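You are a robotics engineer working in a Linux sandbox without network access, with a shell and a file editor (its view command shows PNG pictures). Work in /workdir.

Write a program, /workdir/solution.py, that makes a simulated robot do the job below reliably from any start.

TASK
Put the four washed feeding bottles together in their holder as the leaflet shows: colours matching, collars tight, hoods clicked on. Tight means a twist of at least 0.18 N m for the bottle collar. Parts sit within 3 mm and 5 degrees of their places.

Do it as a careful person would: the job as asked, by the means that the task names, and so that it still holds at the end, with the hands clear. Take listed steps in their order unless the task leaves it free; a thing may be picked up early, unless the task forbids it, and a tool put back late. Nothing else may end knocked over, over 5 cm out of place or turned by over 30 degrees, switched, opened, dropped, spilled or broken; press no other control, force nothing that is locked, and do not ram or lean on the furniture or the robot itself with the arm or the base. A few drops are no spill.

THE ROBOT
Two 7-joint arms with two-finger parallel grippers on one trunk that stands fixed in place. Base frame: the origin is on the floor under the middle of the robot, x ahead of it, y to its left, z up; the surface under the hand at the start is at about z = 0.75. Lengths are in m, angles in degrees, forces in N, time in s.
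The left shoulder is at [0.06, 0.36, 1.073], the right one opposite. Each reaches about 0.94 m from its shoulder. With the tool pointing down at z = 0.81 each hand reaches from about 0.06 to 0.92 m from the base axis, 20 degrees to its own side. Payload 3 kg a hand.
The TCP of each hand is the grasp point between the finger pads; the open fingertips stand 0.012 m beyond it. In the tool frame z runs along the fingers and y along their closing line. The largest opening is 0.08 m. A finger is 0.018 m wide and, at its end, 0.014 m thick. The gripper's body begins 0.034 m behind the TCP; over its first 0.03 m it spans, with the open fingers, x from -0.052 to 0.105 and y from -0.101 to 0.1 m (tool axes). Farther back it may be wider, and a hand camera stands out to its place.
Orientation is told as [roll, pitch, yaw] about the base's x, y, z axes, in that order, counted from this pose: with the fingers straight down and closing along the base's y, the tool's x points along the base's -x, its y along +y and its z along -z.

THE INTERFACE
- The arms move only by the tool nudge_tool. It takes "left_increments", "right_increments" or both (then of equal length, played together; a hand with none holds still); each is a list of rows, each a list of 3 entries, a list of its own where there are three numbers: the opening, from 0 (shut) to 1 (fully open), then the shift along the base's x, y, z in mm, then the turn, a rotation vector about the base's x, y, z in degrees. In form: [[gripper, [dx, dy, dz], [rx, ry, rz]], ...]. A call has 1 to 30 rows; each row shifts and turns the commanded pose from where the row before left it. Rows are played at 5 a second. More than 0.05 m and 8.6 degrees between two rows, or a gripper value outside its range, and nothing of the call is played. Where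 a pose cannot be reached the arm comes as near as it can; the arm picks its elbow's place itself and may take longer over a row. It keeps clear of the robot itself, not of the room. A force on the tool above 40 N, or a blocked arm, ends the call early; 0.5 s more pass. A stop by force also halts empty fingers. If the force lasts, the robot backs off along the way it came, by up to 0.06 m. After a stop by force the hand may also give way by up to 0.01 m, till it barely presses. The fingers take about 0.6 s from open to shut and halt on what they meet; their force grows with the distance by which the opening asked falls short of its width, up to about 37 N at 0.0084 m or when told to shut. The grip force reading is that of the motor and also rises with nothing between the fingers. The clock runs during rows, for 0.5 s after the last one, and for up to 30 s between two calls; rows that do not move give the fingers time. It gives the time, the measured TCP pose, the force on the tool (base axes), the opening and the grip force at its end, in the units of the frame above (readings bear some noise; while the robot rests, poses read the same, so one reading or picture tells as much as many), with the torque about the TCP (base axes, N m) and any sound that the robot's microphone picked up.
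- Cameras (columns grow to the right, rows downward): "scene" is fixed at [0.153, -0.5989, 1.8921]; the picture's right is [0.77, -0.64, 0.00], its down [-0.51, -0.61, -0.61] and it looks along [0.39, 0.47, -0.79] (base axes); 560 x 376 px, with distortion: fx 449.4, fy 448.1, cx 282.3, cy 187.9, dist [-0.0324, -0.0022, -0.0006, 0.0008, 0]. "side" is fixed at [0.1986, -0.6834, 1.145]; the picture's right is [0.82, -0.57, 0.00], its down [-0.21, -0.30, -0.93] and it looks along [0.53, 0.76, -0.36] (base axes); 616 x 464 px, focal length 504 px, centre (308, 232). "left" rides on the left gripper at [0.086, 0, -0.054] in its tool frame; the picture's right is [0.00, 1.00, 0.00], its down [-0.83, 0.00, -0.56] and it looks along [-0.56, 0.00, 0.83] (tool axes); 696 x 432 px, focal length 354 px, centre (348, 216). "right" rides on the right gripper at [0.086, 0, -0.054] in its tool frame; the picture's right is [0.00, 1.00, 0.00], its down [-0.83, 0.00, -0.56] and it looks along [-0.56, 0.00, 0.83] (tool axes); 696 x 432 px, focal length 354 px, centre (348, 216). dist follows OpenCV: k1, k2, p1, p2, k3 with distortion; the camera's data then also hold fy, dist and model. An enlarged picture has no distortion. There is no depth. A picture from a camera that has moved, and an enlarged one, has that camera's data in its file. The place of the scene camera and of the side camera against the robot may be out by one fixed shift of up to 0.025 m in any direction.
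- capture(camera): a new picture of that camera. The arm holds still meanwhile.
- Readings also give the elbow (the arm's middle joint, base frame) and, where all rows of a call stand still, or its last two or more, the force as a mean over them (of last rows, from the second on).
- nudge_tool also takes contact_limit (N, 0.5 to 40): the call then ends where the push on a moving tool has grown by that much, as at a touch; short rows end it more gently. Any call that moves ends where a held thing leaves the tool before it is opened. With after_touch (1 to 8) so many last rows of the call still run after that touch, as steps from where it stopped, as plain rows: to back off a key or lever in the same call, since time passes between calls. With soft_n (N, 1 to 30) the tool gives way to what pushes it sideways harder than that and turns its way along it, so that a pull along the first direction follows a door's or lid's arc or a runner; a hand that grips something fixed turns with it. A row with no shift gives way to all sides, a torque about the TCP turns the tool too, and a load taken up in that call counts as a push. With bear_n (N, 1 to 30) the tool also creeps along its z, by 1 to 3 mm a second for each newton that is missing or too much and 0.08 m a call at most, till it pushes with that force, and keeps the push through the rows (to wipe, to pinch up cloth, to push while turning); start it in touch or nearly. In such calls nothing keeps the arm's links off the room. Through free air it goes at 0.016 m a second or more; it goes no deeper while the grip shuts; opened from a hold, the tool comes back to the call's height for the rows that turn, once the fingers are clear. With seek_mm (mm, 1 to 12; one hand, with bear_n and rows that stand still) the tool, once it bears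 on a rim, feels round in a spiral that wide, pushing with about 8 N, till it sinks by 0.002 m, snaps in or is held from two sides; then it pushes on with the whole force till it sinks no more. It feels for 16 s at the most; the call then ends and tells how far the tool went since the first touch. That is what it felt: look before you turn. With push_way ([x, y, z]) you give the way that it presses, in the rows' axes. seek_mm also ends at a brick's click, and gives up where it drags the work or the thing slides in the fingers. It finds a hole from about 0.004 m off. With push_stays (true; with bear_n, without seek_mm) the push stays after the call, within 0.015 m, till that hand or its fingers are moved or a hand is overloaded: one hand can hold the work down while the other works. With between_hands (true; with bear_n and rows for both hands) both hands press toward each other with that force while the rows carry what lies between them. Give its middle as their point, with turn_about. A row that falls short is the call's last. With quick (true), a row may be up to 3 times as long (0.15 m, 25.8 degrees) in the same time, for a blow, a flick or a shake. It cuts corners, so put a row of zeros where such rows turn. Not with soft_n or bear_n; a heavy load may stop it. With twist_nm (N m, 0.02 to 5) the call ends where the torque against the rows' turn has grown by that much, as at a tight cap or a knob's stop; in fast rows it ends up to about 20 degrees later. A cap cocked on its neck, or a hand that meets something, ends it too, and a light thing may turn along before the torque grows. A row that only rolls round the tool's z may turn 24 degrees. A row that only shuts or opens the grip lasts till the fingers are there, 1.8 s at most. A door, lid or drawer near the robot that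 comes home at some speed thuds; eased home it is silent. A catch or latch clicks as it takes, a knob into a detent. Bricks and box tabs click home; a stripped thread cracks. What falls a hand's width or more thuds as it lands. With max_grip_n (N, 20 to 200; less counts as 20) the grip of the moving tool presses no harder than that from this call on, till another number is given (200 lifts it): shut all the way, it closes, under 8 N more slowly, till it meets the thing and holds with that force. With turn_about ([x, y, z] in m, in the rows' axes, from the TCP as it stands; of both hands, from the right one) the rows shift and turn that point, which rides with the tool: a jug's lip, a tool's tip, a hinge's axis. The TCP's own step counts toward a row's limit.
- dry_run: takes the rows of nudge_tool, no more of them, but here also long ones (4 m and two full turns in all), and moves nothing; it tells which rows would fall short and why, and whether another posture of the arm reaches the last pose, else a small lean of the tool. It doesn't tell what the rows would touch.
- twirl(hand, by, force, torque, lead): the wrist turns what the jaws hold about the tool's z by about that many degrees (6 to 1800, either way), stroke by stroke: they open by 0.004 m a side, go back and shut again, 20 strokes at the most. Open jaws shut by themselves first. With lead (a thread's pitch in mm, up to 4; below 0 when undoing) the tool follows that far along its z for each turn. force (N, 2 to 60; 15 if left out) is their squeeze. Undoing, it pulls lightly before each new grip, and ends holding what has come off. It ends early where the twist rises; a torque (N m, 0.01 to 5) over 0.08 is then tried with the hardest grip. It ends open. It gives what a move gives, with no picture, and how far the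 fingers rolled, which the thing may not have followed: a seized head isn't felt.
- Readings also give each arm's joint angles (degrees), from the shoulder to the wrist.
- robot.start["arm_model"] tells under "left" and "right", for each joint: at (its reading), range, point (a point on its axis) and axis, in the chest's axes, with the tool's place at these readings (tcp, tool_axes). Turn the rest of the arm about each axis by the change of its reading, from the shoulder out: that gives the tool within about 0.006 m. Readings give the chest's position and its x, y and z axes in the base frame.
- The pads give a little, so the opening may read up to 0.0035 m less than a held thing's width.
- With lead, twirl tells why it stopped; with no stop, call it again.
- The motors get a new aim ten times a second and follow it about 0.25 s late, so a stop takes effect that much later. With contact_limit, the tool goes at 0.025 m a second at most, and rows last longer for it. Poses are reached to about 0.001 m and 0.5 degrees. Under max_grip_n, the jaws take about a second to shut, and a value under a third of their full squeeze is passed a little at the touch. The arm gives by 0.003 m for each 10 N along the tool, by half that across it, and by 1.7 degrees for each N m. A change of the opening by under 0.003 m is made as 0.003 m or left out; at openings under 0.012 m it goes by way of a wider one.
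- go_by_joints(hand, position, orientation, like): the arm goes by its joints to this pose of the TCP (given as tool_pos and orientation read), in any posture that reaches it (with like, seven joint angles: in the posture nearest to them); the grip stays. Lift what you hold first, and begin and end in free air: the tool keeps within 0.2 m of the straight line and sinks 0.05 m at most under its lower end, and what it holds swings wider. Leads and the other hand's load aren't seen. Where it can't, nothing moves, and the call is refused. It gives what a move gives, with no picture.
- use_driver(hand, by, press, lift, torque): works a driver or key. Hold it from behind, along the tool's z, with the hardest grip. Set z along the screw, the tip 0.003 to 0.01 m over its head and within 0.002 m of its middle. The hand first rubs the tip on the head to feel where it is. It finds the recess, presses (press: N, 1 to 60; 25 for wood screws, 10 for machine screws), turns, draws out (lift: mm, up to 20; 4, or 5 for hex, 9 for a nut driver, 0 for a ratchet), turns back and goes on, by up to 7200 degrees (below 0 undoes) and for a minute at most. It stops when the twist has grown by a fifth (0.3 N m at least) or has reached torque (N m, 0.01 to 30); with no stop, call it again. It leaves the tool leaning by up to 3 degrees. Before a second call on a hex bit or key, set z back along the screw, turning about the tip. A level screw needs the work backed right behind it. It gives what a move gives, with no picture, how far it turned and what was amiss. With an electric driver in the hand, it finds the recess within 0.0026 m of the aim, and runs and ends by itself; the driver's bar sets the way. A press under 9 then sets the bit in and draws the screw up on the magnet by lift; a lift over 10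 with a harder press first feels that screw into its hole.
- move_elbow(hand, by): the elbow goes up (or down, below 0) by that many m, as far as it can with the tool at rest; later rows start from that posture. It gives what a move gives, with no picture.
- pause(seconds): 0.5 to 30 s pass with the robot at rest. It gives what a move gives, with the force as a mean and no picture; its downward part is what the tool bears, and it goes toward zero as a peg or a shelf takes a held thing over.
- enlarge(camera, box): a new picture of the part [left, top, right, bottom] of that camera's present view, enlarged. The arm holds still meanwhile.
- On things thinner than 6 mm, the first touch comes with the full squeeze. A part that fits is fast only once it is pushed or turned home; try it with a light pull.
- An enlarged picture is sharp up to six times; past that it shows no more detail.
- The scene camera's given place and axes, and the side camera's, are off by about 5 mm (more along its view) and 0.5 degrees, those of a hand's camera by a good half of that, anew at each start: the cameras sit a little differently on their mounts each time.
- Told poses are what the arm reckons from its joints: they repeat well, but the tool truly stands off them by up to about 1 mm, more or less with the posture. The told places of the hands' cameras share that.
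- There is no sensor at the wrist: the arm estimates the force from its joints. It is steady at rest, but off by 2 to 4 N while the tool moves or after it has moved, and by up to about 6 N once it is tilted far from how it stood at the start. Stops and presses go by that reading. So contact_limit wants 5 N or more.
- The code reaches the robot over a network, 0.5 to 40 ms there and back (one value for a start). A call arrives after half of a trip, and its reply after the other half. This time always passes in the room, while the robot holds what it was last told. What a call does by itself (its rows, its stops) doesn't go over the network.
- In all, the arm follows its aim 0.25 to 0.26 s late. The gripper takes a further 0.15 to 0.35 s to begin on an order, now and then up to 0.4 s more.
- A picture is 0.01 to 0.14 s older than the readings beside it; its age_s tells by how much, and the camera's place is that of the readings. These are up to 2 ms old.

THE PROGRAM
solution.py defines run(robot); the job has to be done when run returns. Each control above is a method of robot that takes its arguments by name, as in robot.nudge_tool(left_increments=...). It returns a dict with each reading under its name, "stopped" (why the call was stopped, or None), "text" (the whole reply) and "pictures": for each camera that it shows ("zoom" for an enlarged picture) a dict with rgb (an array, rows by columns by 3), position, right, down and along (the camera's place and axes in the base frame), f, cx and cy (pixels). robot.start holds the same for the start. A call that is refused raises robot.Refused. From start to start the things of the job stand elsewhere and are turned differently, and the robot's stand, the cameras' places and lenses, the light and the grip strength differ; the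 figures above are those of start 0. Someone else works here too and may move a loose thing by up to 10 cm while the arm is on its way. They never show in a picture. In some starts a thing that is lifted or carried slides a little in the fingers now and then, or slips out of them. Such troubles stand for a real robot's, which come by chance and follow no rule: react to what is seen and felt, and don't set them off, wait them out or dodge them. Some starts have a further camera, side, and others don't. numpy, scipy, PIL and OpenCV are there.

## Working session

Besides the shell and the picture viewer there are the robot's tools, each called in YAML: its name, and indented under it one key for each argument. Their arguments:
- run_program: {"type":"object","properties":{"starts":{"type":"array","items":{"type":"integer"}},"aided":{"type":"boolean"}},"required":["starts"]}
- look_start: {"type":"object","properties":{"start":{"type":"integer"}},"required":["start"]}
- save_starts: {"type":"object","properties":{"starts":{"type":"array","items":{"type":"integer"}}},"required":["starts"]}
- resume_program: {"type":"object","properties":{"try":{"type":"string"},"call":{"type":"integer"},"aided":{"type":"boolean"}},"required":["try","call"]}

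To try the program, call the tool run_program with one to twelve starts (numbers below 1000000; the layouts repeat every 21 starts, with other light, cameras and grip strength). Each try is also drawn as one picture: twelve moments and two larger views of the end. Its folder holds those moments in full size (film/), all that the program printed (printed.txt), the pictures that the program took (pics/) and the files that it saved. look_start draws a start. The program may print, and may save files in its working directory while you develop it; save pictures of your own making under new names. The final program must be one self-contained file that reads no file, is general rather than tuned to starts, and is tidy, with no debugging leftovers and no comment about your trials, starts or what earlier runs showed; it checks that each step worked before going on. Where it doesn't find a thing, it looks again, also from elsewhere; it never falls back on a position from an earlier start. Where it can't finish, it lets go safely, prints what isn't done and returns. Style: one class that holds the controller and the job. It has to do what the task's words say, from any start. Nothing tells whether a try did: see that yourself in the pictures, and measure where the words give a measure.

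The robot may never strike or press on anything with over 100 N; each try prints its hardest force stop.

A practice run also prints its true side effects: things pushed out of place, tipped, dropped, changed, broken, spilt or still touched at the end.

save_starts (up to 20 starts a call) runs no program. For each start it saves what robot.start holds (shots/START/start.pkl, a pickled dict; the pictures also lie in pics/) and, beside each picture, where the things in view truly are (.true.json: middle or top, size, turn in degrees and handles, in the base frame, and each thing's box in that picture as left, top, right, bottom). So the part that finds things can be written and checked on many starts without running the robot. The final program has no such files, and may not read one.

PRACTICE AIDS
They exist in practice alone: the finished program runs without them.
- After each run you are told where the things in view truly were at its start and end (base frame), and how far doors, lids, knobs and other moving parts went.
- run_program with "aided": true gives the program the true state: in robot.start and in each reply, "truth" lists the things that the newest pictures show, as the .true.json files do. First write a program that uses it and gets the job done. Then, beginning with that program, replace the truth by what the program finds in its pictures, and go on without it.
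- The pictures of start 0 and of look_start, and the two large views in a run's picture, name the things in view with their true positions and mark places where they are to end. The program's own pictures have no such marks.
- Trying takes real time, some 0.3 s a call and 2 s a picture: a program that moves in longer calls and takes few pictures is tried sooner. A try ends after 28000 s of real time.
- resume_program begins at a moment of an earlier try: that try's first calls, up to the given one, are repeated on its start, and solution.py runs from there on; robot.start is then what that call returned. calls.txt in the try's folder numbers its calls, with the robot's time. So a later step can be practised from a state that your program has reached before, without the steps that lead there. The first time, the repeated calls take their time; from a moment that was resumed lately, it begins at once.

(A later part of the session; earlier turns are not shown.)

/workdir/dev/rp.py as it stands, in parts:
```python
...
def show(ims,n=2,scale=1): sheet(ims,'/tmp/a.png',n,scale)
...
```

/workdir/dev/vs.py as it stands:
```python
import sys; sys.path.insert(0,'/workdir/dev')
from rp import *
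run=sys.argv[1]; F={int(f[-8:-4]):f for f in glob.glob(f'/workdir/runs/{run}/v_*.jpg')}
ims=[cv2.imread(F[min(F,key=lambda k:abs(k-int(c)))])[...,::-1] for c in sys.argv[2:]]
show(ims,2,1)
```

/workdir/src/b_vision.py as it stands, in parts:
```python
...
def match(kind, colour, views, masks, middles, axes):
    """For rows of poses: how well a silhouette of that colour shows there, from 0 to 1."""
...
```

run_program:
  starts: [369,366,362,363,370,377,358,359,360,364,367,376]
  aided: true

```text
start 369: the program ran to its end; ended at 916 s after 535 calls; force stops 0; side effects: none; picture: runs/042_start369/film.png
truly, at the start (base frame, m): bottle holder middle [0.652, 0.082, 0.767], turned -87.0 degrees; feeding bottle middle [0.619, 0.504, 0.814], turned 13.0 degrees; vent tube middle [0.574, 0.417, 0.77], turned -114.0 degrees; rubber teat middle [0.512, -0.141, 0.777], turned -89.0 degrees; feeding bottle middle [0.485, 0.443, 0.814], turned -53.0 degrees; vent tube middle [0.605, 0.344, 0.77], turned -114.0 degrees; rubber teat middle [0.568, -0.143, 0.777], turned -164.0 degrees; feeding bottle middle [0.791, 0.245, 0.806], turned 141.0 degrees; vent tube middle [0.688, 0.308, 0.77], turned 122.0 degrees; rubber teat middle [0.672, -0.14, 0.777], turned -89.0 degrees; feeding bottle middle [0.633, 0.419, 0.814], turned -11.0 degrees; vent tube middle [0.809, 0.497, 0.767], turned -59.0 degrees; rubber teat middle [0.735, -0.115, 0.777], turned 30.0 degrees; bottle collar middle [0.593, -0.217, 0.768], turned -89.0 degrees; bottle hood middle [0.793, -0.336, 0.779], turned 73.0 degrees; bottle collar middle [0.79, -0.245, 0.768], turned -127.0 degrees
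truly, at the end (base frame, m): bottle holder middle [0.652, 0.082, 0.767], turned -87.0 degrees; feeding bottle middle [0.646, 0.198, 0.816], turned -18.0 degrees; vent tube middle [0.65, 0.121, 0.847], turned -48.0 degrees; rubber teat middle [0.646, 0.198, 0.894], turned -99.0 degrees; feeding bottle middle [0.651, 0.12, 0.816], turned -53.0 degrees; vent tube middle [0.654, 0.043, 0.847], turned 66.0 degrees; rubber teat middle [0.66, -0.034, 0.894], turned -175.0 degrees; feeding bottle middle [0.654, 0.043, 0.816], turned 141.0 degrees; vent tube middle [0.659, -0.034, 0.847], turned 95.0 degrees; rubber teat middle [0.654, 0.043, 0.894], turned -84.0 degrees; feeding bottle middle [0.658, -0.035, 0.816], turned -26.0 degrees; vent tube middle [0.646, 0.199, 0.847], turned -39.0 degrees; rubber teat middle [0.651, 0.121, 0.894], turned 38.0 degrees; bottle collar middle [0.593, -0.217, 0.768], turned -89.0 degrees; bottle hood middle [0.793, -0.336, 0.779], turned 73.0 degrees; bottle collar middle [0.79, -0.245, 0.768], turned -127.0 degrees
[262 t445] Setback: the holder is not where it was
[383 t676] Setback: the amber teat is not where it was
[535 t916] Traceback (most recent call last):
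  File "solution.py", line 2056, in run
    try: job.run()
         ~~~~~~~^^
  File

start 366: the program ran to its end; ended at 899 s after 509 calls; force stops 0; side effects: none; picture: runs/042_start366/film.png
truly, at the start (base frame, m): bottle holder middle [0.73, -0.022, 0.767], turned -95.0 degrees; feeding bottle middle [0.655, 0.292, 0.814], turned -32.0 degrees; vent tube middle [0.749, 0.22, 0.77], turned 39.0 degrees; rubber teat middle [0.565, -0.238, 0.777], turned -90.0 degrees; feeding bottle middle [0.57, 0.283, 0.814], turned -87.0 degrees; vent tube middle [0.654, 0.197, 0.807], turned -87.0 degrees; rubber teat middle [0.645, -0.238, 0.777], turned -90.0 degrees; feeding bottle middle [0.8, 0.34, 0.814], turned 97.0 degrees; vent tube middle [0.55, 0.345, 0.77], turned -166.0 degrees; rubber teat middle [0.681, -0.472, 0.769], turned -132.0 degrees; feeding bottle middle [0.665, 0.376, 0.814], turned 140.0 degrees; vent tube middle [0.906, 0.188, 0.762], turned 77.0 degrees; rubber teat middle [0.854, -0.242, 0.775], turned 136.0 degrees; bottle collar middle [0.645, -0.315, 0.768], turned -90.0 degrees; bottle hood middle [0.828, -0.442, 0.78], turned -131.0 degrees; bottle collar middle [0.835, -0.308, 0.768], turned 1.0 degrees
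truly, at the end (base frame, m): bottle holder middle [0.73, -0.042, 0.767], turned -94.0 degrees; feeding bottle middle [0.739, 0.075, 0.816], turned -32.0 degrees; vent tube middle [0.722, -0.159, 0.847], turned -149.0 degrees; rubber teat middle [0.734, -0.002, 0.894], turned -86.0 degrees; feeding bottle middle [0.733, -0.002, 0.816], turned -72.0 degrees; vent tube middle [0.74, 0.075, 0.847], turned -88.0 degrees; rubber teat middle [0.722, -0.159, 0.894], turned -88.0 degrees; feeding bottle middle [0.727, -0.08, 0.816], turned 98.0 degrees; vent tube middle [0.733, -0.002, 0.847], turned 131.0 degrees; rubber teat middle [0.727, -0.081, 0.894], turned -126.0 degrees; feeding bottle middle [0.722, -0.159, 0.816], turned 34.0 degrees; vent tube middle [0.727, -0.081, 0.847], turned 173.0 degrees; rubber teat middle [0.74, 0.075, 0.894], turned 123.0 degrees; bottle collar middle [0.645, -0.315, 0.768], turned -90.0 degrees; bottle hood middle [0.828, -0.442, 0.78], turned -131.0 degrees; bottle collar middle [0.835, -0.308, 0.768], turned 1.0 degrees
[412 t744] Setback: the teat is not in the right hand
[509 t899] Traceback (most recent call last):
  File "solution.py", line 2056, in run
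    try: job.run()
         ~~~~~~~^^
  File

start 362: the program ran to its end; ended at 1414 s after 784 calls; force stops 0; side effects: none; picture: runs/042_start362/film.png
truly, at the start (base frame, m): bottle holder middle [0.613, 0.084, 0.767], turned -95.0 degrees; feeding bottle middle [0.48, 0.493, 0.814], turned 56.0 degrees; vent tube middle [0.405, 0.437, 0.77], turned -49.0 degrees; rubber teat middle [0.465, -0.131, 0.777], turned -31.0 degrees; feeding bottle middle [0.401, 0.362, 0.814], turned 95.0 degrees; vent tube middle [0.578, 0.391, 0.77], turned 104.0 degrees; rubber teat middle [0.505, -0.322, 0.777], turned -91.0 degrees; feeding bottle middle [0.662, 0.422, 0.814], turned 75.0 degrees; vent tube middle [0.608, 0.314, 0.77], turned -7.0 degrees; rubber teat middle [0.575, -0.138, 0.777], turned -90.0 degrees; feeding bottle middle [0.506, 0.345, 0.814], turned -30.0 degrees; vent tube middle [0.712, 0.32, 0.767], turned -121.0 degrees; rubber teat middle [0.808, -0.293, 0.769], turned -11.0 degrees; bottle collar middle [0.495, -0.215, 0.768], turned -90.0 degrees; bottle hood middle [0.814, -0.21, 0.773], turned -72.0 degrees; bottle collar middle [0.655, -0.215, 0.768], turned -90.0 degrees
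truly, at the end (base frame, m): bottle holder middle [0.613, 0.073, 0.767], turned -88.0 degrees; feeding bottle middle [0.608, 0.189, 0.816], turned 56.0 degrees; vent tube middle [0.618, -0.044, 0.847], turned -119.0 degrees; rubber teat middle [0.614, 0.034, 0.894], turned -31.0 degrees; feeding bottle middle [0.611, 0.112, 0.816], turned 110.0 degrees; vent tube middle [0.608, 0.19, 0.847], turned 122.0 degrees; rubber teat middle [0.61, 0.111, 0.894], turned -91.0 degrees; feeding bottle middle [0.614, 0.034, 0.816], turned 75.0 degrees; vent tube middle [0.61, 0.111, 0.847], turned -165.0 degrees; rubber teat middle [0.607, 0.189, 0.894], turned -88.0 degrees; feeding bottle middle [0.617, -0.044, 0.816], turned -30.0 degrees; vent tube middle [0.614, 0.034, 0.847], turned 178.0 degrees; rubber teat middle [0.618, -0.044, 0.894], turned -17.0 degrees; bottle collar middle [0.495, -0.215, 0.768], turned -90.0 degrees; bottle hood middle [0.814, -0.21, 0.773], turned -72.0 degrees; bottle collar middle [0.655, -0.215, 0.768], turned -90.0 degrees
[223 t403] Setback: the holder is not where it was
[296 t542] Setback: the holder is not where it was
[366 t681] Setback: the holder is not where it was
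[440 t822] Setback: the holder is not where it was
[748 t1364] Setback: the teat is not in the left hand
[784 t1414] Traceback (most recent call last):
  File "solution.py", line 2056, in run
    try: job.run()
         ~~~~~~~^^
  Fil

start 363: the program ran to its end; ended at 752 s after 428 calls; force stops 0; side effects: none; picture: runs/042_start363/film.png
truly, at the start (base frame, m): bottle holder middle [0.582, -0.021, 0.767], turned -70.0 degrees; feeding bottle middle [0.526, 0.368, 0.814], turned 54.0 degrees; vent tube middle [0.451, 0.218, 0.77], turned -136.0 degrees; rubber teat middle [0.415, -0.238, 0.777], turned -90.0 degrees; feeding bottle middle [0.421, 0.321, 0.814], turned -92.0 degrees; vent tube middle [0.55, 0.257, 0.77], turned 97.0 degrees; rubber teat middle [0.534, -0.474, 0.769], turned 115.0 degrees; feeding bottle middle [0.684, 0.382, 0.814], turned -40.0 degrees; vent tube middle [0.544, 0.182, 0.768], turned 179.0 degrees; rubber teat middle [0.415, -0.397, 0.777], turned -85.0 degrees; feeding bottle middle [0.495, 0.293, 0.814], turned -90.0 degrees; vent tube middle [0.706, 0.258, 0.791], turned -63.0 degrees; rubber teat middle [0.687, -0.244, 0.777], turned -1.0 degrees; bottle collar middle [0.676, -0.463, 0.764], turned -93.0 degrees; bottle hood middle [0.655, -0.398, 0.781], turned -90.0 degrees; bottle collar middle [0.709, -0.323, 0.765], turned 24.0 degrees
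truly, at the end (base frame, m): bottle holder middle [0.591, -0.031, 0.767], turned -75.0 degrees; feeding bottle middle [0.561, 0.082, 0.816], turned 54.0 degrees; vent tube middle [0.56, 0.082, 0.847], turned -96.0 degrees; rubber teat middle [0.58, 0.007, 0.894], turned -72.0 degrees; feeding bottle middle [0.581, 0.006, 0.816], turned -152.0 degrees; vent tube middle [0.601, -0.069, 0.847], turned 120.0 degrees; rubber teat middle [0.621, -0.144, 0.894], turned 146.0 degrees; feeding bottle middle [0.601, -0.069, 0.816], turned -40.0 degrees; vent tube middle [0.621, -0.144, 0.847], turned 176.0 degrees; rubber teat middle [0.601, -0.069, 0.894], turned -89.0 degrees; feeding bottle middle [0.621, -0.144, 0.816], turned -91.0 degrees; vent tube middle [0.581, 0.007, 0.847], turned -64.0 degrees; rubber teat middle [0.56, 0.082, 0.894], turned -3.0 degrees; bottle collar middle [0.676, -0.463, 0.764], turned -93.0 degrees; bottle hood middle [0.655, -0.398, 0.781], turned -90.0 degrees; bottle collar middle [0.709, -0.323, 0.765], turned 24.0 degrees
[428 t752] Traceback (most recent call last):
  File "solution.py", line 2056, in run
    try: job.run()
         ~~~~~~~^^
  File

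start 370: the program ran to its end; ended at 739 s after 434 calls; force stops 0; side effects: none; picture: runs/042_start370/film.png
truly, at the start (base frame, m): bottle holder middle [0.618, -0.015, 0.767], turned -97.0 degrees; feeding bottle middle [0.62, 0.331, 0.814], turned -155.0 degrees; vent tube middle [0.492, 0.21, 0.77], turned 30.0 degrees; rubber teat middle [0.426, -0.235, 0.777], turned -6.0 degrees; feeding bottle middle [0.469, 0.279, 0.814], turned 8.0 degrees; vent tube middle [0.557, 0.321, 0.77], turned -53.0 degrees; rubber teat middle [0.527, -0.249, 0.777], turned 81.0 degrees; feeding bottle middle [0.727, 0.387, 0.814], turned -126.0 degrees; vent tube middle [0.599, 0.234, 0.77], turned -32.0 degrees; rubber teat middle [0.625, -0.238, 0.777], turned -90.0 degrees; feeding bottle middle [0.49, 0.396, 0.814], turned -15.0 degrees; vent tube middle [0.749, 0.223, 0.791], turned -176.0 degrees; rubber teat middle [0.913, -0.38, 0.769], turned 33.0 degrees; bottle collar middle [0.522, -0.344, 0.768], turned 92.0 degrees; bottle hood middle [0.725, -0.417, 0.781], turned 67.0 degrees; bottle collar middle [0.819, -0.339, 0.76], turned -116.0 degrees
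truly, at the end (base frame, m): bottle holder middle [0.619, -0.027, 0.767], turned -89.0 degrees; feeding bottle middle [0.617, 0.09, 0.816], turned -154.0 degrees; vent tube middle [0.619, -0.066, 0.847], turned 80.0 degrees; rubber teat middle [0.62, -0.144, 0.894], turned -9.0 degrees; feeding bottle middle [0.618, 0.013, 0.816], turned 8.0 degrees; vent tube middle [0.617, 0.091, 0.847], turned -31.0 degrees; rubber teat middle [0.619, -0.066, 0.894], turned 80.0 degrees; feeding bottle middle [0.62, -0.066, 0.816], turned -125.0 degrees; vent tube middle [0.62, -0.144, 0.847], turned 145.0 degrees; rubber teat middle [0.619, 0.013, 0.894], turned -86.0 degrees; feeding bottle middle [0.621, -0.145, 0.816], turned -15.0 degrees; vent tube middle [0.619, 0.013, 0.847], turned -176.0 degrees; rubber teat middle [0.617, 0.09, 0.894], turned 28.0 degrees; bottle collar middle [0.522, -0.344, 0.768], turned 92.0 degrees; bottle hood middle [0.725, -0.417, 0.781], turned 67.0 degrees; bottle collar middle [0.819, -0.339, 0.76], turned -116.0 degrees
[434 t739] Traceback (most recent call last):
  File "solution.py", line 2056, in run
    try: job.run()
         ~~~~~~~^^
  File

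start 377: the program ran to its end; ended at 725 s after 438 calls; force stops 0; side effects: none; picture: runs/042_start377/film.png
truly, at the start (base frame, m): bottle holder middle [0.762, 0.121, 0.767], turned -93.0 degrees; feeding bottle middle [0.767, 0.524, 0.814], turned -170.0 degrees; vent tube middle [0.634, 0.364, 0.77], turned 2.0 degrees; rubber teat middle [0.604, -0.231, 0.777], turned 38.0 degrees; feeding bottle middle [0.606, 0.493, 0.814], turned -37.0 degrees; vent tube middle [0.564, 0.425, 0.765], turned -40.0 degrees; rubber teat middle [0.875, -0.31, 0.773], turned 86.0 degrees; feeding bottle middle [0.921, 0.415, 0.806], turned -82.0 degrees; vent tube middle [0.688, 0.554, 0.766], turned -47.0 degrees; rubber teat middle [0.564, -0.089, 0.774], turned -48.0 degrees; feeding bottle middle [0.68, 0.444, 0.814], turned -88.0 degrees; vent tube middle [0.844, 0.463, 0.77], turned -149.0 degrees; rubber teat middle [0.824, -0.086, 0.777], turned -30.0 degrees; bottle collar middle [0.689, -0.137, 0.768], turned 32.0 degrees; bottle hood middle [0.947, -0.225, 0.773], turned -106.0 degrees; bottle collar middle [0.849, -0.23, 0.768], turned -35.0 degrees
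truly, at the end (base frame, m): bottle holder middle [0.742, 0.109, 0.767], turned -85.0 degrees; feeding bottle middle [0.732, 0.226, 0.816], turned -170.0 degrees; vent tube middle [0.732, 0.225, 0.847], turned -13.0 degrees; rubber teat middle [0.751, -0.008, 0.894], turned 44.0 degrees; feeding bottle middle [0.739, 0.149, 0.816], turned -6.0 degrees; vent tube middle [0.751, -0.009, 0.847], turned 108.0 degrees; rubber teat middle [0.74, 0.149, 0.894], turned 136.0 degrees; feeding bottle middle [0.745, 0.071, 0.816], turned -142.0 degrees; vent tube middle [0.746, 0.071, 0.847], turned -5.0 degrees; rubber teat middle [0.732, 0.225, 0.894], turned -42.0 degrees; feeding bottle middle [0.751, -0.008, 0.816], turned -87.0 degrees; vent tube middle [0.74, 0.149, 0.847], turned 167.0 degrees; rubber teat middle [0.746, 0.071, 0.894], turned -39.0 degrees; bottle collar middle [0.689, -0.137, 0.768], turned 32.0 degrees; bottle hood middle [0.947, -0.225, 0.773], turned -106.0 degrees; bottle collar middle [0.849, -0.23, 0.768], turned -35.0 degrees
[438 t725] Traceback (most recent call last):
  File "solution.py", line 2056, in run
    try: job.run()
         ~~~~~~~^^
  File

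start 358: the program ran to its end; ended at 694 s after 428 calls; force stops 0; side effects: none; picture: runs/042_start358/film.png
truly, at the start (base frame, m): bottle holder middle [0.624, 0.031, 0.767], turned -91.0 degrees; feeding bottle middle [0.615, 0.337, 0.814], turned -94.0 degrees; vent tube middle [0.527, 0.425, 0.77], turned 97.0 degrees; rubber teat middle [0.451, -0.195, 0.777], turned -87.0 degrees; feeding bottle middle [0.415, 0.285, 0.814], turned 26.0 degrees; vent tube middle [0.531, 0.286, 0.77], turned -84.0 degrees; rubber teat middle [0.559, -0.357, 0.777], turned -171.0 degrees; feeding bottle middle [0.706, 0.403, 0.814], turned -31.0 degrees; vent tube middle [0.634, 0.444, 0.767], turned 12.0 degrees; rubber teat middle [0.64, -0.311, 0.777], turned 9.0 degrees; feeding bottle middle [0.447, 0.438, 0.814], turned 172.0 degrees; vent tube middle [0.781, 0.322, 0.791], turned -53.0 degrees; rubber teat middle [0.703, -0.326, 0.777], turned 70.0 degrees; bottle collar middle [0.535, -0.267, 0.768], turned -87.0 degrees; bottle hood middle [0.836, -0.259, 0.773], turned 72.0 degrees; bottle collar middle [0.691, -0.226, 0.768], turned 82.0 degrees
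truly, at the end (base frame, m): bottle holder middle [0.624, 0.022, 0.767], turned -86.0 degrees; feeding bottle middle [0.616, 0.14, 0.816], turned -93.0 degrees; vent tube middle [0.632, -0.095, 0.847], turned 95.0 degrees; rubber teat middle [0.627, -0.017, 0.894], turned -86.0 degrees; feeding bottle middle [0.621, 0.062, 0.816], turned 11.0 degrees; vent tube middle [0.617, 0.139, 0.847], turned -95.0 degrees; rubber teat middle [0.622, 0.062, 0.894], turned -170.0 degrees; feeding bottle middle [0.626, -0.017, 0.816], turned -31.0 degrees; vent tube middle [0.627, -0.017, 0.847], turned -11.0 degrees; rubber teat middle [0.632, -0.095, 0.894], turned 5.0 degrees; feeding bottle middle [0.632, -0.094, 0.816], turned 157.0 degrees; vent tube middle [0.622, 0.062, 0.847], turned -50.0 degrees; rubber teat middle [0.616, 0.14, 0.894], turned 68.0 degrees; bottle collar middle [0.535, -0.267, 0.768], turned -87.0 degrees; bottle hood middle [0.836, -0.259, 0.773], turned 72.0 degrees; bottle collar middle [0.691, -0.226, 0.768], turned 82.0 degrees
[428 t694] Traceback (most recent call last):
  File "solution.py", line 2056, in run
    try: job.run()
         ~~~~~~~^^
  File

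start 359: the program ran to its end; ended at 1119 s after 579 calls; force stops 0; side effects: none; picture: runs/042_start359/film.png
truly, at the start (base frame, m): bottle holder middle [0.702, 0.13, 0.767], turned -94.0 degrees; feeding bottle middle [0.725, 0.443, 0.814], turned -90.0 degrees; vent tube middle [0.598, 0.355, 0.77], turned -1.0 degrees; rubber teat middle [0.514, -0.123, 0.774], turned -101.0 degrees; feeding bottle middle [0.529, 0.507, 0.814], turned -103.0 degrees; vent tube middle [0.655, 0.505, 0.77], turned 150.0 degrees; rubber teat middle [0.645, -0.088, 0.777], turned -90.0 degrees; feeding bottle middle [0.905, 0.32, 0.803], turned -175.0 degrees; vent tube middle [0.604, 0.498, 0.77], turned -93.0 degrees; rubber teat middle [0.615, -0.319, 0.769], turned 61.0 degrees; feeding bottle middle [0.608, 0.424, 0.814], turned 41.0 degrees; vent tube middle [0.868, 0.392, 0.791], turned -95.0 degrees; rubber teat middle [0.763, -0.066, 0.777], turned -26.0 degrees; bottle collar middle [0.638, -0.153, 0.768], turned 160.0 degrees; bottle hood middle [0.853, -0.146, 0.78], turned 88.0 degrees; bottle collar middle [0.917, -0.285, 0.76], turned 102.0 degrees
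truly, at the end (base frame, m): bottle holder middle [0.702, 0.12, 0.767], turned -85.0 degrees; feeding bottle middle [0.693, 0.236, 0.816], turned -90.0 degrees; vent tube middle [0.692, 0.244, 0.85], turned -9.0 degrees; rubber teat middle [0.514, -0.123, 0.774], turned -101.0 degrees; feeding bottle middle [0.699, 0.159, 0.816], turned -103.0 degrees; vent tube middle [0.705, 0.081, 0.847], turned 143.0 degrees; rubber teat middle [0.645, -0.088, 0.777], turned -90.0 degrees; feeding bottle middle [0.704, 0.081, 0.816], turned -177.0 degrees; vent tube middle [0.712, 0.003, 0.847], turned -31.0 degrees; rubber teat middle [0.615, -0.319, 0.769], turned 61.0 degrees; feeding bottle middle [0.711, 0.003, 0.816], turned 11.0 degrees; vent tube middle [0.699, 0.16, 0.847], turned -95.0 degrees; rubber teat middle [0.763, -0.066, 0.777], turned -26.0 degrees; bottle collar middle [0.638, -0.153, 0.768], turned 160.0 degrees; bottle hood middle [0.853, -0.146, 0.78], turned 88.0 degrees; bottle collar middle [0.917, -0.285, 0.76], turned 102.0 degrees
[292 t507] Setback: the tube does not sit right on the pink place
[327 t556] Setback: there is no way to move the white tube
[363 t634] Setback: there is no way to move the white tube
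[399 t714] Setback: there is no way to move the white tube
[435 t796] Setback: there is no way to move the white tube
[471 t877] Setback: there is no way to move the white tube
[507 t958] Setback: there is no way to move the white tube
[543 t1039] Setback: there is no way to move the white tube
[579 t1119] Setback: there is no way to move the white tube
[579 t1119] Traceback (most recent call last):
  File "solution.py", line 2056, in run
    try: job.run()
         ~~~~~~~^^
  Fil

start 360: the program ran to its end; ended at 879 s after 519 calls; force stops 0; side effects: none; picture: runs/042_start360/film.png
truly, at the start (base frame, m): bottle holder middle [0.657, 0.031, 0.767], turned -91.0 degrees; feeding bottle middle [0.631, 0.445, 0.814], turned 156.0 degrees; vent tube middle [0.4, 0.464, 0.765], turned 56.0 degrees; rubber teat middle [0.433, -0.226, 0.777], turned -8.0 degrees; feeding bottle middle [0.436, 0.324, 0.814], turned -155.0 degrees; vent tube middle [0.541, 0.456, 0.77], turned 51.0 degrees; rubber teat middle [0.491, -0.211, 0.777], turned 11.0 degrees; feeding bottle middle [0.709, 0.347, 0.814], turned 33.0 degrees; vent tube middle [0.623, 0.383, 0.77], turned 13.0 degrees; rubber teat middle [0.648, -0.194, 0.777], turned -48.0 degrees; feeding bottle middle [0.53, 0.374, 0.814], turned -83.0 degrees; vent tube middle [0.792, 0.355, 0.791], turned 31.0 degrees; rubber teat middle [0.734, -0.163, 0.777], turned 73.0 degrees; bottle collar middle [0.556, -0.271, 0.768], turned 171.0 degrees; bottle hood middle [0.76, -0.351, 0.779], turned -55.0 degrees; bottle collar middle [0.753, -0.266, 0.766], turned -71.0 degrees
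truly, at the end (base frame, m): bottle holder middle [0.657, 0.031, 0.767], turned -91.0 degrees; feeding bottle middle [0.661, 0.149, 0.816], turned 157.0 degrees; vent tube middle [0.654, -0.085, 0.847], turned 60.0 degrees; rubber teat middle [0.661, 0.148, 0.894], turned -8.0 degrees; feeding bottle middle [0.659, 0.07, 0.816], turned -80.0 degrees; vent tube middle [0.657, -0.008, 0.847], turned 28.0 degrees; rubber teat middle [0.659, 0.071, 0.894], turned 4.0 degrees; feeding bottle middle [0.657, -0.008, 0.816], turned 33.0 degrees; vent tube middle [0.661, 0.148, 0.847], turned 161.0 degrees; rubber teat middle [0.653, -0.085, 0.894], turned -43.0 degrees; feeding bottle middle [0.654, -0.086, 0.816], turned -82.0 degrees; vent tube middle [0.659, 0.071, 0.847], turned 31.0 degrees; rubber teat middle [0.657, -0.009, 0.894], turned 70.0 degrees; bottle collar middle [0.556, -0.271, 0.768], turned 171.0 degrees; bottle hood middle [0.76, -0.351, 0.779], turned -55.0 degrees; bottle collar middle [0.753, -0.266, 0.766], turned -71.0 degrees
[314 t551] Setback: the teat is not in the right hand
[367 t650] Setback: the teat is not in the right hand
[519 t879] Traceback (most recent call last):
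  File "solution.py", line 2056, in run
    try: job.run()
         ~~~~~~~^^
  File

start 364: the program ran to its end; ended at 702 s after 425 calls; force stops 0; side effects: none; picture: runs/042_start364/film.png
truly, at the start (base frame, m): bottle holder middle [0.626, 0.024, 0.767], turned -81.0 degrees; feeding bottle middle [0.675, 0.343, 0.814], turned -90.0 degrees; vent tube middle [0.468, 0.286, 0.791], turned 1.0 degrees; rubber teat middle [0.533, -0.2, 0.777], turned 83.0 degrees; feeding bottle middle [0.564, 0.365, 0.814], turned -90.0 degrees; vent tube middle [0.557, 0.257, 0.77], turned 33.0 degrees; rubber teat middle [0.477, -0.191, 0.777], turned -105.0 degrees; feeding bottle middle [0.718, 0.422, 0.814], turned 21.0 degrees; vent tube middle [0.484, 0.415, 0.77], turned 3.0 degrees; rubber teat middle [0.675, -0.188, 0.777], turned -90.0 degrees; feeding bottle middle [0.621, 0.439, 0.814], turned -38.0 degrees; vent tube middle [0.805, 0.219, 0.791], turned 174.0 degrees; rubber teat middle [0.886, -0.226, 0.769], turned 173.0 degrees; bottle collar middle [0.595, -0.265, 0.768], turned -90.0 degrees; bottle hood middle [0.918, -0.359, 0.773], turned 76.0 degrees; bottle collar middle [0.778, -0.267, 0.768], turned -90.0 degrees
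truly, at the end (base frame, m): bottle holder middle [0.626, 0.024, 0.767], turned -81.0 degrees; feeding bottle middle [0.61, 0.139, 0.816], turned -83.0 degrees; vent tube middle [0.644, -0.093, 0.847], turned 0.0 degrees; rubber teat middle [0.644, -0.093, 0.894], turned 92.0 degrees; feeding bottle middle [0.62, 0.061, 0.816], turned -105.0 degrees; vent tube middle [0.61, 0.138, 0.847], turned 40.0 degrees; rubber teat middle [0.633, -0.015, 0.894], turned -97.0 degrees; feeding bottle middle [0.632, -0.016, 0.816], turned 21.0 degrees; vent tube middle [0.62, 0.061, 0.847], turned -22.0 degrees; rubber teat middle [0.62, 0.061, 0.894], turned -86.0 degrees; feeding bottle middle [0.644, -0.092, 0.816], turned -65.0 degrees; vent tube middle [0.633, -0.016, 0.847], turned 175.0 degrees; rubber teat middle [0.609, 0.139, 0.894], turned 174.0 degrees; bottle collar middle [0.595, -0.265, 0.768], turned -90.0 degrees; bottle hood middle [0.918, -0.359, 0.773], turned 76.0 degrees; bottle collar middle [0.778, -0.267, 0.768], turned -90.0 degrees
[300 t515] Setback: the amber teat is not where it was
[425 t702] Traceback (most recent call last):
  File "solution.py", line 2056, in run
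    try: job.run()
         ~~~~~~~^^
  File

start 367: the program ran to its end; ended at 771 s after 442 calls; force stops 0; side effects: none; picture: runs/042_start367/film.png
truly, at the start (base frame, m): bottle holder middle [0.606, 0.08, 0.767], turned -90.0 degrees; feeding bottle middle [0.6, 0.415, 0.814], turned -121.0 degrees; vent tube middle [0.502, 0.465, 0.77], turned 104.0 degrees; rubber teat middle [0.455, -0.136, 0.777], turned -90.0 degrees; feeding bottle middle [0.513, 0.346, 0.814], turned -107.0 degrees; vent tube middle [0.416, 0.329, 0.767], turned 121.0 degrees; rubber teat middle [0.535, -0.136, 0.777], turned -90.0 degrees; feeding bottle middle [0.713, 0.395, 0.814], turned 179.0 degrees; vent tube middle [0.408, 0.499, 0.766], turned 77.0 degrees; rubber teat middle [0.615, -0.137, 0.777], turned -90.0 degrees; feeding bottle middle [0.611, 0.5, 0.814], turned -4.0 degrees; vent tube middle [0.821, 0.296, 0.762], turned -125.0 degrees; rubber teat middle [0.829, -0.213, 0.769], turned -94.0 degrees; bottle collar middle [0.535, -0.213, 0.768], turned -90.0 degrees; bottle hood middle [0.693, -0.333, 0.781], turned -127.0 degrees; bottle collar middle [0.735, -0.105, 0.765], turned -89.0 degrees
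truly, at the end (base frame, m): bottle holder middle [0.606, 0.08, 0.767], turned -90.0 degrees; feeding bottle middle [0.606, 0.197, 0.816], turned -122.0 degrees; vent tube middle [0.606, 0.12, 0.847], turned 126.0 degrees; rubber teat middle [0.606, 0.121, 0.894], turned -83.0 degrees; feeding bottle middle [0.606, 0.12, 0.816], turned -152.0 degrees; vent tube middle [0.606, 0.197, 0.847], turned -153.0 degrees; rubber teat middle [0.606, 0.197, 0.894], turned -93.0 degrees; feeding bottle middle [0.605, 0.041, 0.816], turned 180.0 degrees; vent tube middle [0.604, -0.036, 0.847], turned 101.0 degrees; rubber teat middle [0.605, 0.041, 0.894], turned -87.0 degrees; feeding bottle middle [0.605, -0.037, 0.816], turned 11.0 degrees; vent tube middle [0.605, 0.041, 0.847], turned 97.0 degrees; rubber teat middle [0.604, -0.036, 0.894], turned -95.0 degrees; bottle collar middle [0.535, -0.213, 0.768], turned -90.0 degrees; bottle hood middle [0.693, -0.333, 0.781], turned -127.0 degrees; bottle collar middle [0.735, -0.105, 0.765], turned -89.0 degrees
[442 t771] Traceback (most recent call last):
  File "solution.py", line 2056, in run
    try: job.run()
         ~~~~~~~^^
  File

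start 376: the program ran to its end; ended at 750 s after 445 calls; force stops 0; side effects: none; picture: runs/042_start376/film.png
truly, at the start (base frame, m): bottle holder middle [0.702, -0.076, 0.767], turned -81.0 degrees; feeding bottle middle [0.706, 0.311, 0.814], turned 102.0 degrees; vent tube middle [0.59, 0.337, 0.765], turned -17.0 degrees; rubber teat middle [0.565, -0.288, 0.777], turned -90.0 degrees; feeding bottle middle [0.565, 0.243, 0.814], turned -90.0 degrees; vent tube middle [0.625, 0.348, 0.766], turned -13.0 degrees; rubber teat middle [0.675, -0.287, 0.777], turned 84.0 degrees; feeding bottle middle [0.779, 0.241, 0.814], turned 74.0 degrees; vent tube middle [0.685, 0.224, 0.77], turned -46.0 degrees; rubber teat middle [0.737, -0.287, 0.777], turned -84.0 degrees; feeding bottle middle [0.65, 0.22, 0.814], turned 25.0 degrees; vent tube middle [0.847, 0.103, 0.791], turned 122.0 degrees; rubber teat middle [0.812, -0.264, 0.777], turned -174.0 degrees; bottle collar middle [0.715, -0.371, 0.768], turned 61.0 degrees; bottle hood middle [0.93, -0.397, 0.773], turned 97.0 degrees; bottle collar middle [0.805, -0.365, 0.768], turned -90.0 degrees
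truly, at the end (base frame, m): bottle holder middle [0.702, -0.076, 0.767], turned -81.0 degrees; feeding bottle middle [0.684, 0.04, 0.816], turned 102.0 degrees; vent tube middle [0.708, -0.115, 0.847], turned -99.0 degrees; rubber teat middle [0.685, 0.04, 0.894], turned -85.0 degrees; feeding bottle middle [0.696, -0.037, 0.816], turned -120.0 degrees; vent tube middle [0.696, -0.037, 0.847], turned 167.0 degrees; rubber teat middle [0.696, -0.038, 0.894], turned 77.0 degrees; feeding bottle middle [0.708, -0.114, 0.816], turned 59.0 degrees; vent tube middle [0.719, -0.193, 0.847], turned -163.0 degrees; rubber teat middle [0.707, -0.115, 0.894], turned -85.0 degrees; feeding bottle middle [0.719, -0.192, 0.816], turned 40.0 degrees; vent tube middle [0.684, 0.04, 0.847], turned 123.0 degrees; rubber teat middle [0.719, -0.193, 0.894], turned -174.0 degrees; bottle collar middle [0.715, -0.371, 0.768], turned 61.0 degrees; bottle hood middle [0.93, -0.397, 0.773], turned 97.0 degrees; bottle collar middle [0.805, -0.365, 0.768], turned -90.0 degrees
[377 t625] Setback: the teat is not in the right hand
[445 t750] Traceback (most recent call last):
  File "solution.py", line 2056, in run
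    try: job.run()
         ~~~~~~~^^
  File
```

```bash
cd /workdir; cat > dev/sh.sh <<'EOF'
awk -v a=$2 -v b=$3 '{ if (match($0,/^\[[0-9]+/)) n=substr($0,2,RLENGTH-1)+0; if (n>=a && n<=b) print }' /workdir/runs/$1/log.txt | grep -v "posture" | cut -c1-${4:-215}; echo
EOF
sh dev/sh.sh 042_start359 245 327;  sh dev/sh.sh 042_start362 196 232; sh dev/sh.sh 042_start362 270 297;  sh dev/sh.sh 042_start369 215 262; ./py dev/vs.py 042_start359 284 292 300 303
```

```text
[251 t440]    held d[-3.  -0.9 -2.6] da[ 0.3 -2.5  0.3] q0.39 w0.0128 f39.9  ERR [1.3 1.8 1.2] tilt 0
[251 t440]    stack green [712.4   4.2 760. ] d[ 1.6  0.9 -0. ] off-ring [0.1 0.1] q [0.74, 0.41]  ERR [1.4 1.2 0. ] tilt 0
[254 t448]    down [0.3 0.5 1.8] F [-1.1, 0.7, 4.0] tilt 48
[259 t454]    stack green [712.8   4.5 760. ] d[0.4 0.3 0. ] off-ring [0.1 0.2] q [0.8, 0.6]  ERR [1.8 1.5 0. ] tilt 0
[259 t454]    seated tube/white [712.2   4.4 806.9] t1 q0.48 off [-0.6 -0.1  0.9]  ERR [0.8 1.5 0.9] tilt 0
[259 t454] STEP tube wall 1079 cpu 120
[259 t454]  take left tube/white [600.  396.2 762. ] t78 q0.69 slant -45 w0.015
[270 t476]    down [-0.2 -0.7  0.4] F [-1.3, -0.9, 2.7] tilt 38
[273 t481]    seen tube/white [599.5 398.3 761.7] t77 q0.73 moved [-0.8  2.2 -0.1]  ERR [-0.8 -1.7  0.7] tilt 78 tool [27.5, 28.3, -72.3] w 0.0136 39.4
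[276 t483]    held d[-5.8  0.   7.8] da[ 0.  -1.4 -0. ] q0.59 w0.0134 f40.3  ERR [ 3.3 -1.1 -6.8] tilt 78
[283 t491]    held d[ 5.   0.1 -5.4] da[ 0.   3.6 -0. ] q0.54 w0.0134 f40.4  ERR [ 1.6 -3.3  0.6] tilt 3
[283 t491]    stack pink [692.9 237.6 760. ] d[-1.5 -0.5  0. ] off-ring [ 0.  -0.1] q [0.0, 0.74]  ERR [-0.1  1.6  0. ] tilt 0
[286 t500]    stop stopped in row 26 (left hand): the force on the tool changed by as much as was asked None [0.6916, 0.2449, 0.8965] F [-0.3, 0.6, 0.0] w 0.0134
[287 t501]    stop stopped in row 3 (left hand): the force on the tool changed by as much as was asked None [0.6919, 0.2452, 0.8965] F [-0.8, 1.6, 0.0] w 0.0134
[287 t501]    down [1.  0.9 6.2] F [-0.8, 1.6, 0.0] tilt 47
[292 t507]    stack pink [692.8 237.5 760. ] d[-0.1 -0.1  0. ] off-ring [ 0.1 -0.2] q [0.0, 0.75]  ERR [-0.2  1.5  0. ] tilt 0
[292 t507]    seated tube/white [692.4 248.  808. ] t10 q0.39 off [-0.5 10.4  2. ]  ERR [ 1.1 -3.2 -1.7] tilt 13
[292 t507] FAILED
Setback: the tube does not sit right on the pink place
[327 t556] SURVEY [0.7023 0.1198 0.76  ] 4 blocks; wanted [] cpu 27 [array([-3.9,  0.9,  1.1]), array([1.9, 0.7, 3. ])]
   weak: []
[327 t556] STEP tube wall 1360 cpu 156
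[327 t556] FAILED
Setback: there is no way to move the white tube

[205 t381]    stop stopped in row 5 (left hand): the force on the tool changed by as much as was asked None [0.6746, 0.3427, 0.8251] F [-2.7, 0.4, 1.3] w 0.0267
[206 t382]    stop stopped in row 2 (left hand): the force on the tool changed by as much as was asked None [0.6747, 0.3428, 0.825] F [-3.4, 0.5, 2.5] w 0.0269
[206 t382]    down [-0.2  0.  10.9] F [-3.4, 0.5, 2.5] tilt 28
[210 t388]    down [-0.1  0.  -0. ] F [-1.4, 0.1, 3.2] tilt 28
[213 t393]    seen tube/white [747.1 297.1 753.7] t71 q0.57 moved [ 3.2 -1.9 -0.1]  ERR [-0.  -1.7 -0.1] tilt 71 tool [-26.9, -8.4, -17.7] w 0.0137 32.6
[216 t395]    held d[ 1.8 -0.5  2. ] da[0.1 1.2 0.2] q0.43 w0.0137 f32.7  ERR [-0.9 -0.5 -1.5] tilt 71
[223 t403]    held d[ 0.2  0.2 -0.5] da[-0.  -0.3 -0.1] q0.63 w0.0137 f33.2  ERR [-0.8 -1.6  0.5] tilt 1
[223 t403] FAILED
Setback: the holder is not where it was
[223 t403]  set down tube/white [525.3  50.8 753.9] t78 q0.00
[230 t419]    held d[-0.1 -0.2 -0.2] da[0.  0.1 0.1] q0.40 w0.0136 f32.9  ERR [-1.3 -1.  -1. ] tilt 79
[232 t423]    down [0.3 0.1 0.3] F [-1.6, 0.9, 1.0] tilt 22

[270 t474] SURVEY [0.6122 0.0719 0.76  ] 4 blocks; wanted [] cpu 27 [array([3.8, 3.3, 3.8]), array([0.4, 4.6, 0.2])]
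   weak: []
[270 t474] STEP tube wall 1195 cpu 171
[270 t474]  take left tube/white [525.3  50.2 756. ] t79 q0.53 slant 60 w0.015
[283 t526]    down [ 0.6  0.7 -0.1] F [-2.2, 0.4, 1.7] tilt 23
[286 t531]    seen tube/white [527.6  49.3 756.3] t80 q0.45 moved [ 2.2 -0.7 -0.2]  ERR [ 0.4 -0.7  1.5] tilt 79 tool [-12.7, -18.9, -28.3] w 0.0131 32.4
[289 t533]    held d[ 1.9 -0.1  2.3] da[0. 1. 0.] q0.63 w0.013 f33.6  ERR [-0.5 -0.2 -1. ] tilt 79
[296 t542]    held d[0.3 0.5 0.5] da[-0.1  0.5 -0.1] q0.44 w0.013 f33.3  ERR [-0.5 -1.1  0.8] tilt 0
[296 t542] FAILED
Setback: the holder is not where it was
[296 t542]  set down tube/white [511.7  -5.3 753.9] t78 q0.00

[217 t372]    down [-0.2  0.4 -1.1] F [2.1, -0.2, 0.6] tilt 34
[220 t377]    seen tube/white [611.2 400.5 764.3] t79 q0.44 moved [ 2.3 -0.5 -0.2]  ERR [-0.6 -0.2  2.1] tilt 78 tool [-4.4, -33.9, -20.7] w 0.0129 31.4
[223 t379]    held d[1.9 0.5 1.3] da[-0.1  0.6 -0.1] q0.60 w0.0129 f31.7  ERR [-0.6  0.5 -0.6] tilt 78
[230 t388]    held d[-2.8 -0.4 -2.9] da[ 0.1 -2.4  0.1] q0.38 w0.0129 f31.8  ERR [0.4 2.  0.7] tilt 0
[230 t388]    stack blue [650.  122.2 760. ] d[0.8 0.  0. ] off-ring [ 0.7 -0.5] q [0.29, 0.45]  ERR [-1.   2.2  0. ] tilt 0
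[233 t396]    down [0.2 0.2 1. ] F [1.9, -0.3, 1.2] tilt 47
[238 t402]    stack blue [649.8 122.  760. ] d[-0.2 -0.2 -0. ] off-ring [ 0.6 -0.4] q [0.28, 0.63]  ERR [-1.2  2.   0. ] tilt 0
[238 t402]    seated tube/white [649.8 122.3 807.1] t0 q0.61 off [0.  0.3 1.1]  ERR [-0.3  1.4  1.1] tilt 0
[238 t402] STEP tube wall 1112 cpu 183
[238 t402]  take left tube/white [525.9 611.9 753.9] t78 q0.00 slant 60 w0.015
[249 t428]    down [-0.3  0.  -0.3] F [0.7, 0.3, 0.6] tilt 21
[252 t432]    seen tube/white [528.9 615.7 753.7] t78 q0.67 moved [ 4.   2.  -0.1]  ERR [-0.3 -0.2  0.3] tilt 78 tool [-11.9, -17.2, 37.5] w 0.0139 31.9
[255 t435]    held d[0.3 0.3 0.3] da[-0.   0.3 -0.1] q0.40 w0.0139 f32.5  ERR [-1.2 -0.  -0.4] tilt 78
[262 t445]    held d[-1.8 -0.7 -2.7] da[ 0.1 -1.9  0.2] q0.42 w0.0139 f32.1  ERR [ 0.9  1.9 -0.1] tilt 1
[262 t445] FAILED
Setback: the holder is not where it was
[262 t445]  set down tube/white [495.3  53.  753.9] t78 q0.00
```

View /tmp/a.png

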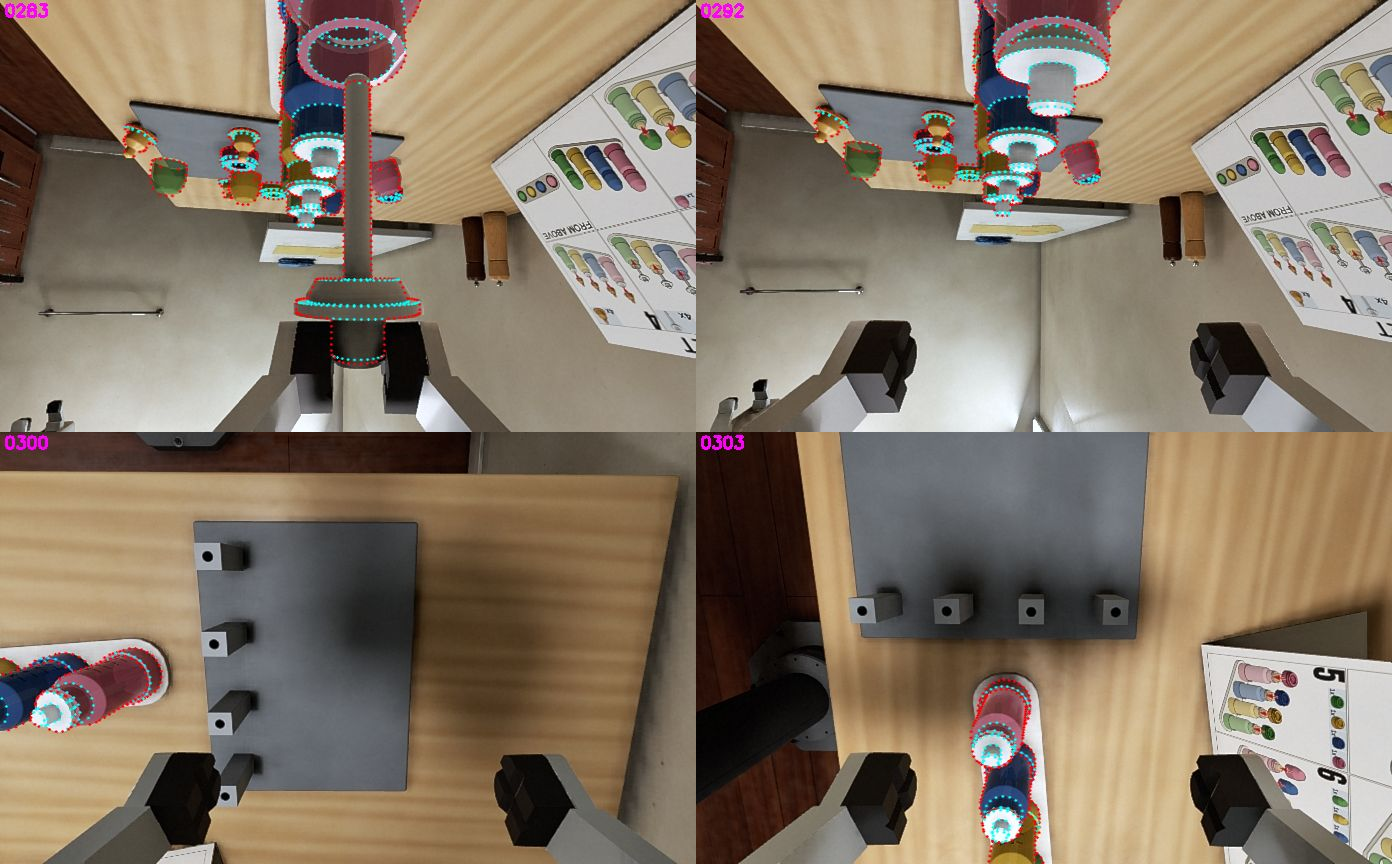

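```bash
cd /workdir && cat > dev/_t.py <<'EOF'
from rp import *
f=lambda r,c:cv2.imread(f'/workdir/runs/042_start{r}/v_{c:04d}.jpg')[...,::-1]
show([f(359,276),f(359,251),f(362,223),f(362,296),f(369,262),cv2.imread('/workdir/runs/040_start345/v_0326.jpg')[...,::-1]],2,1)
EOF
./py dev/_t.py
```

```text
(no output)
```

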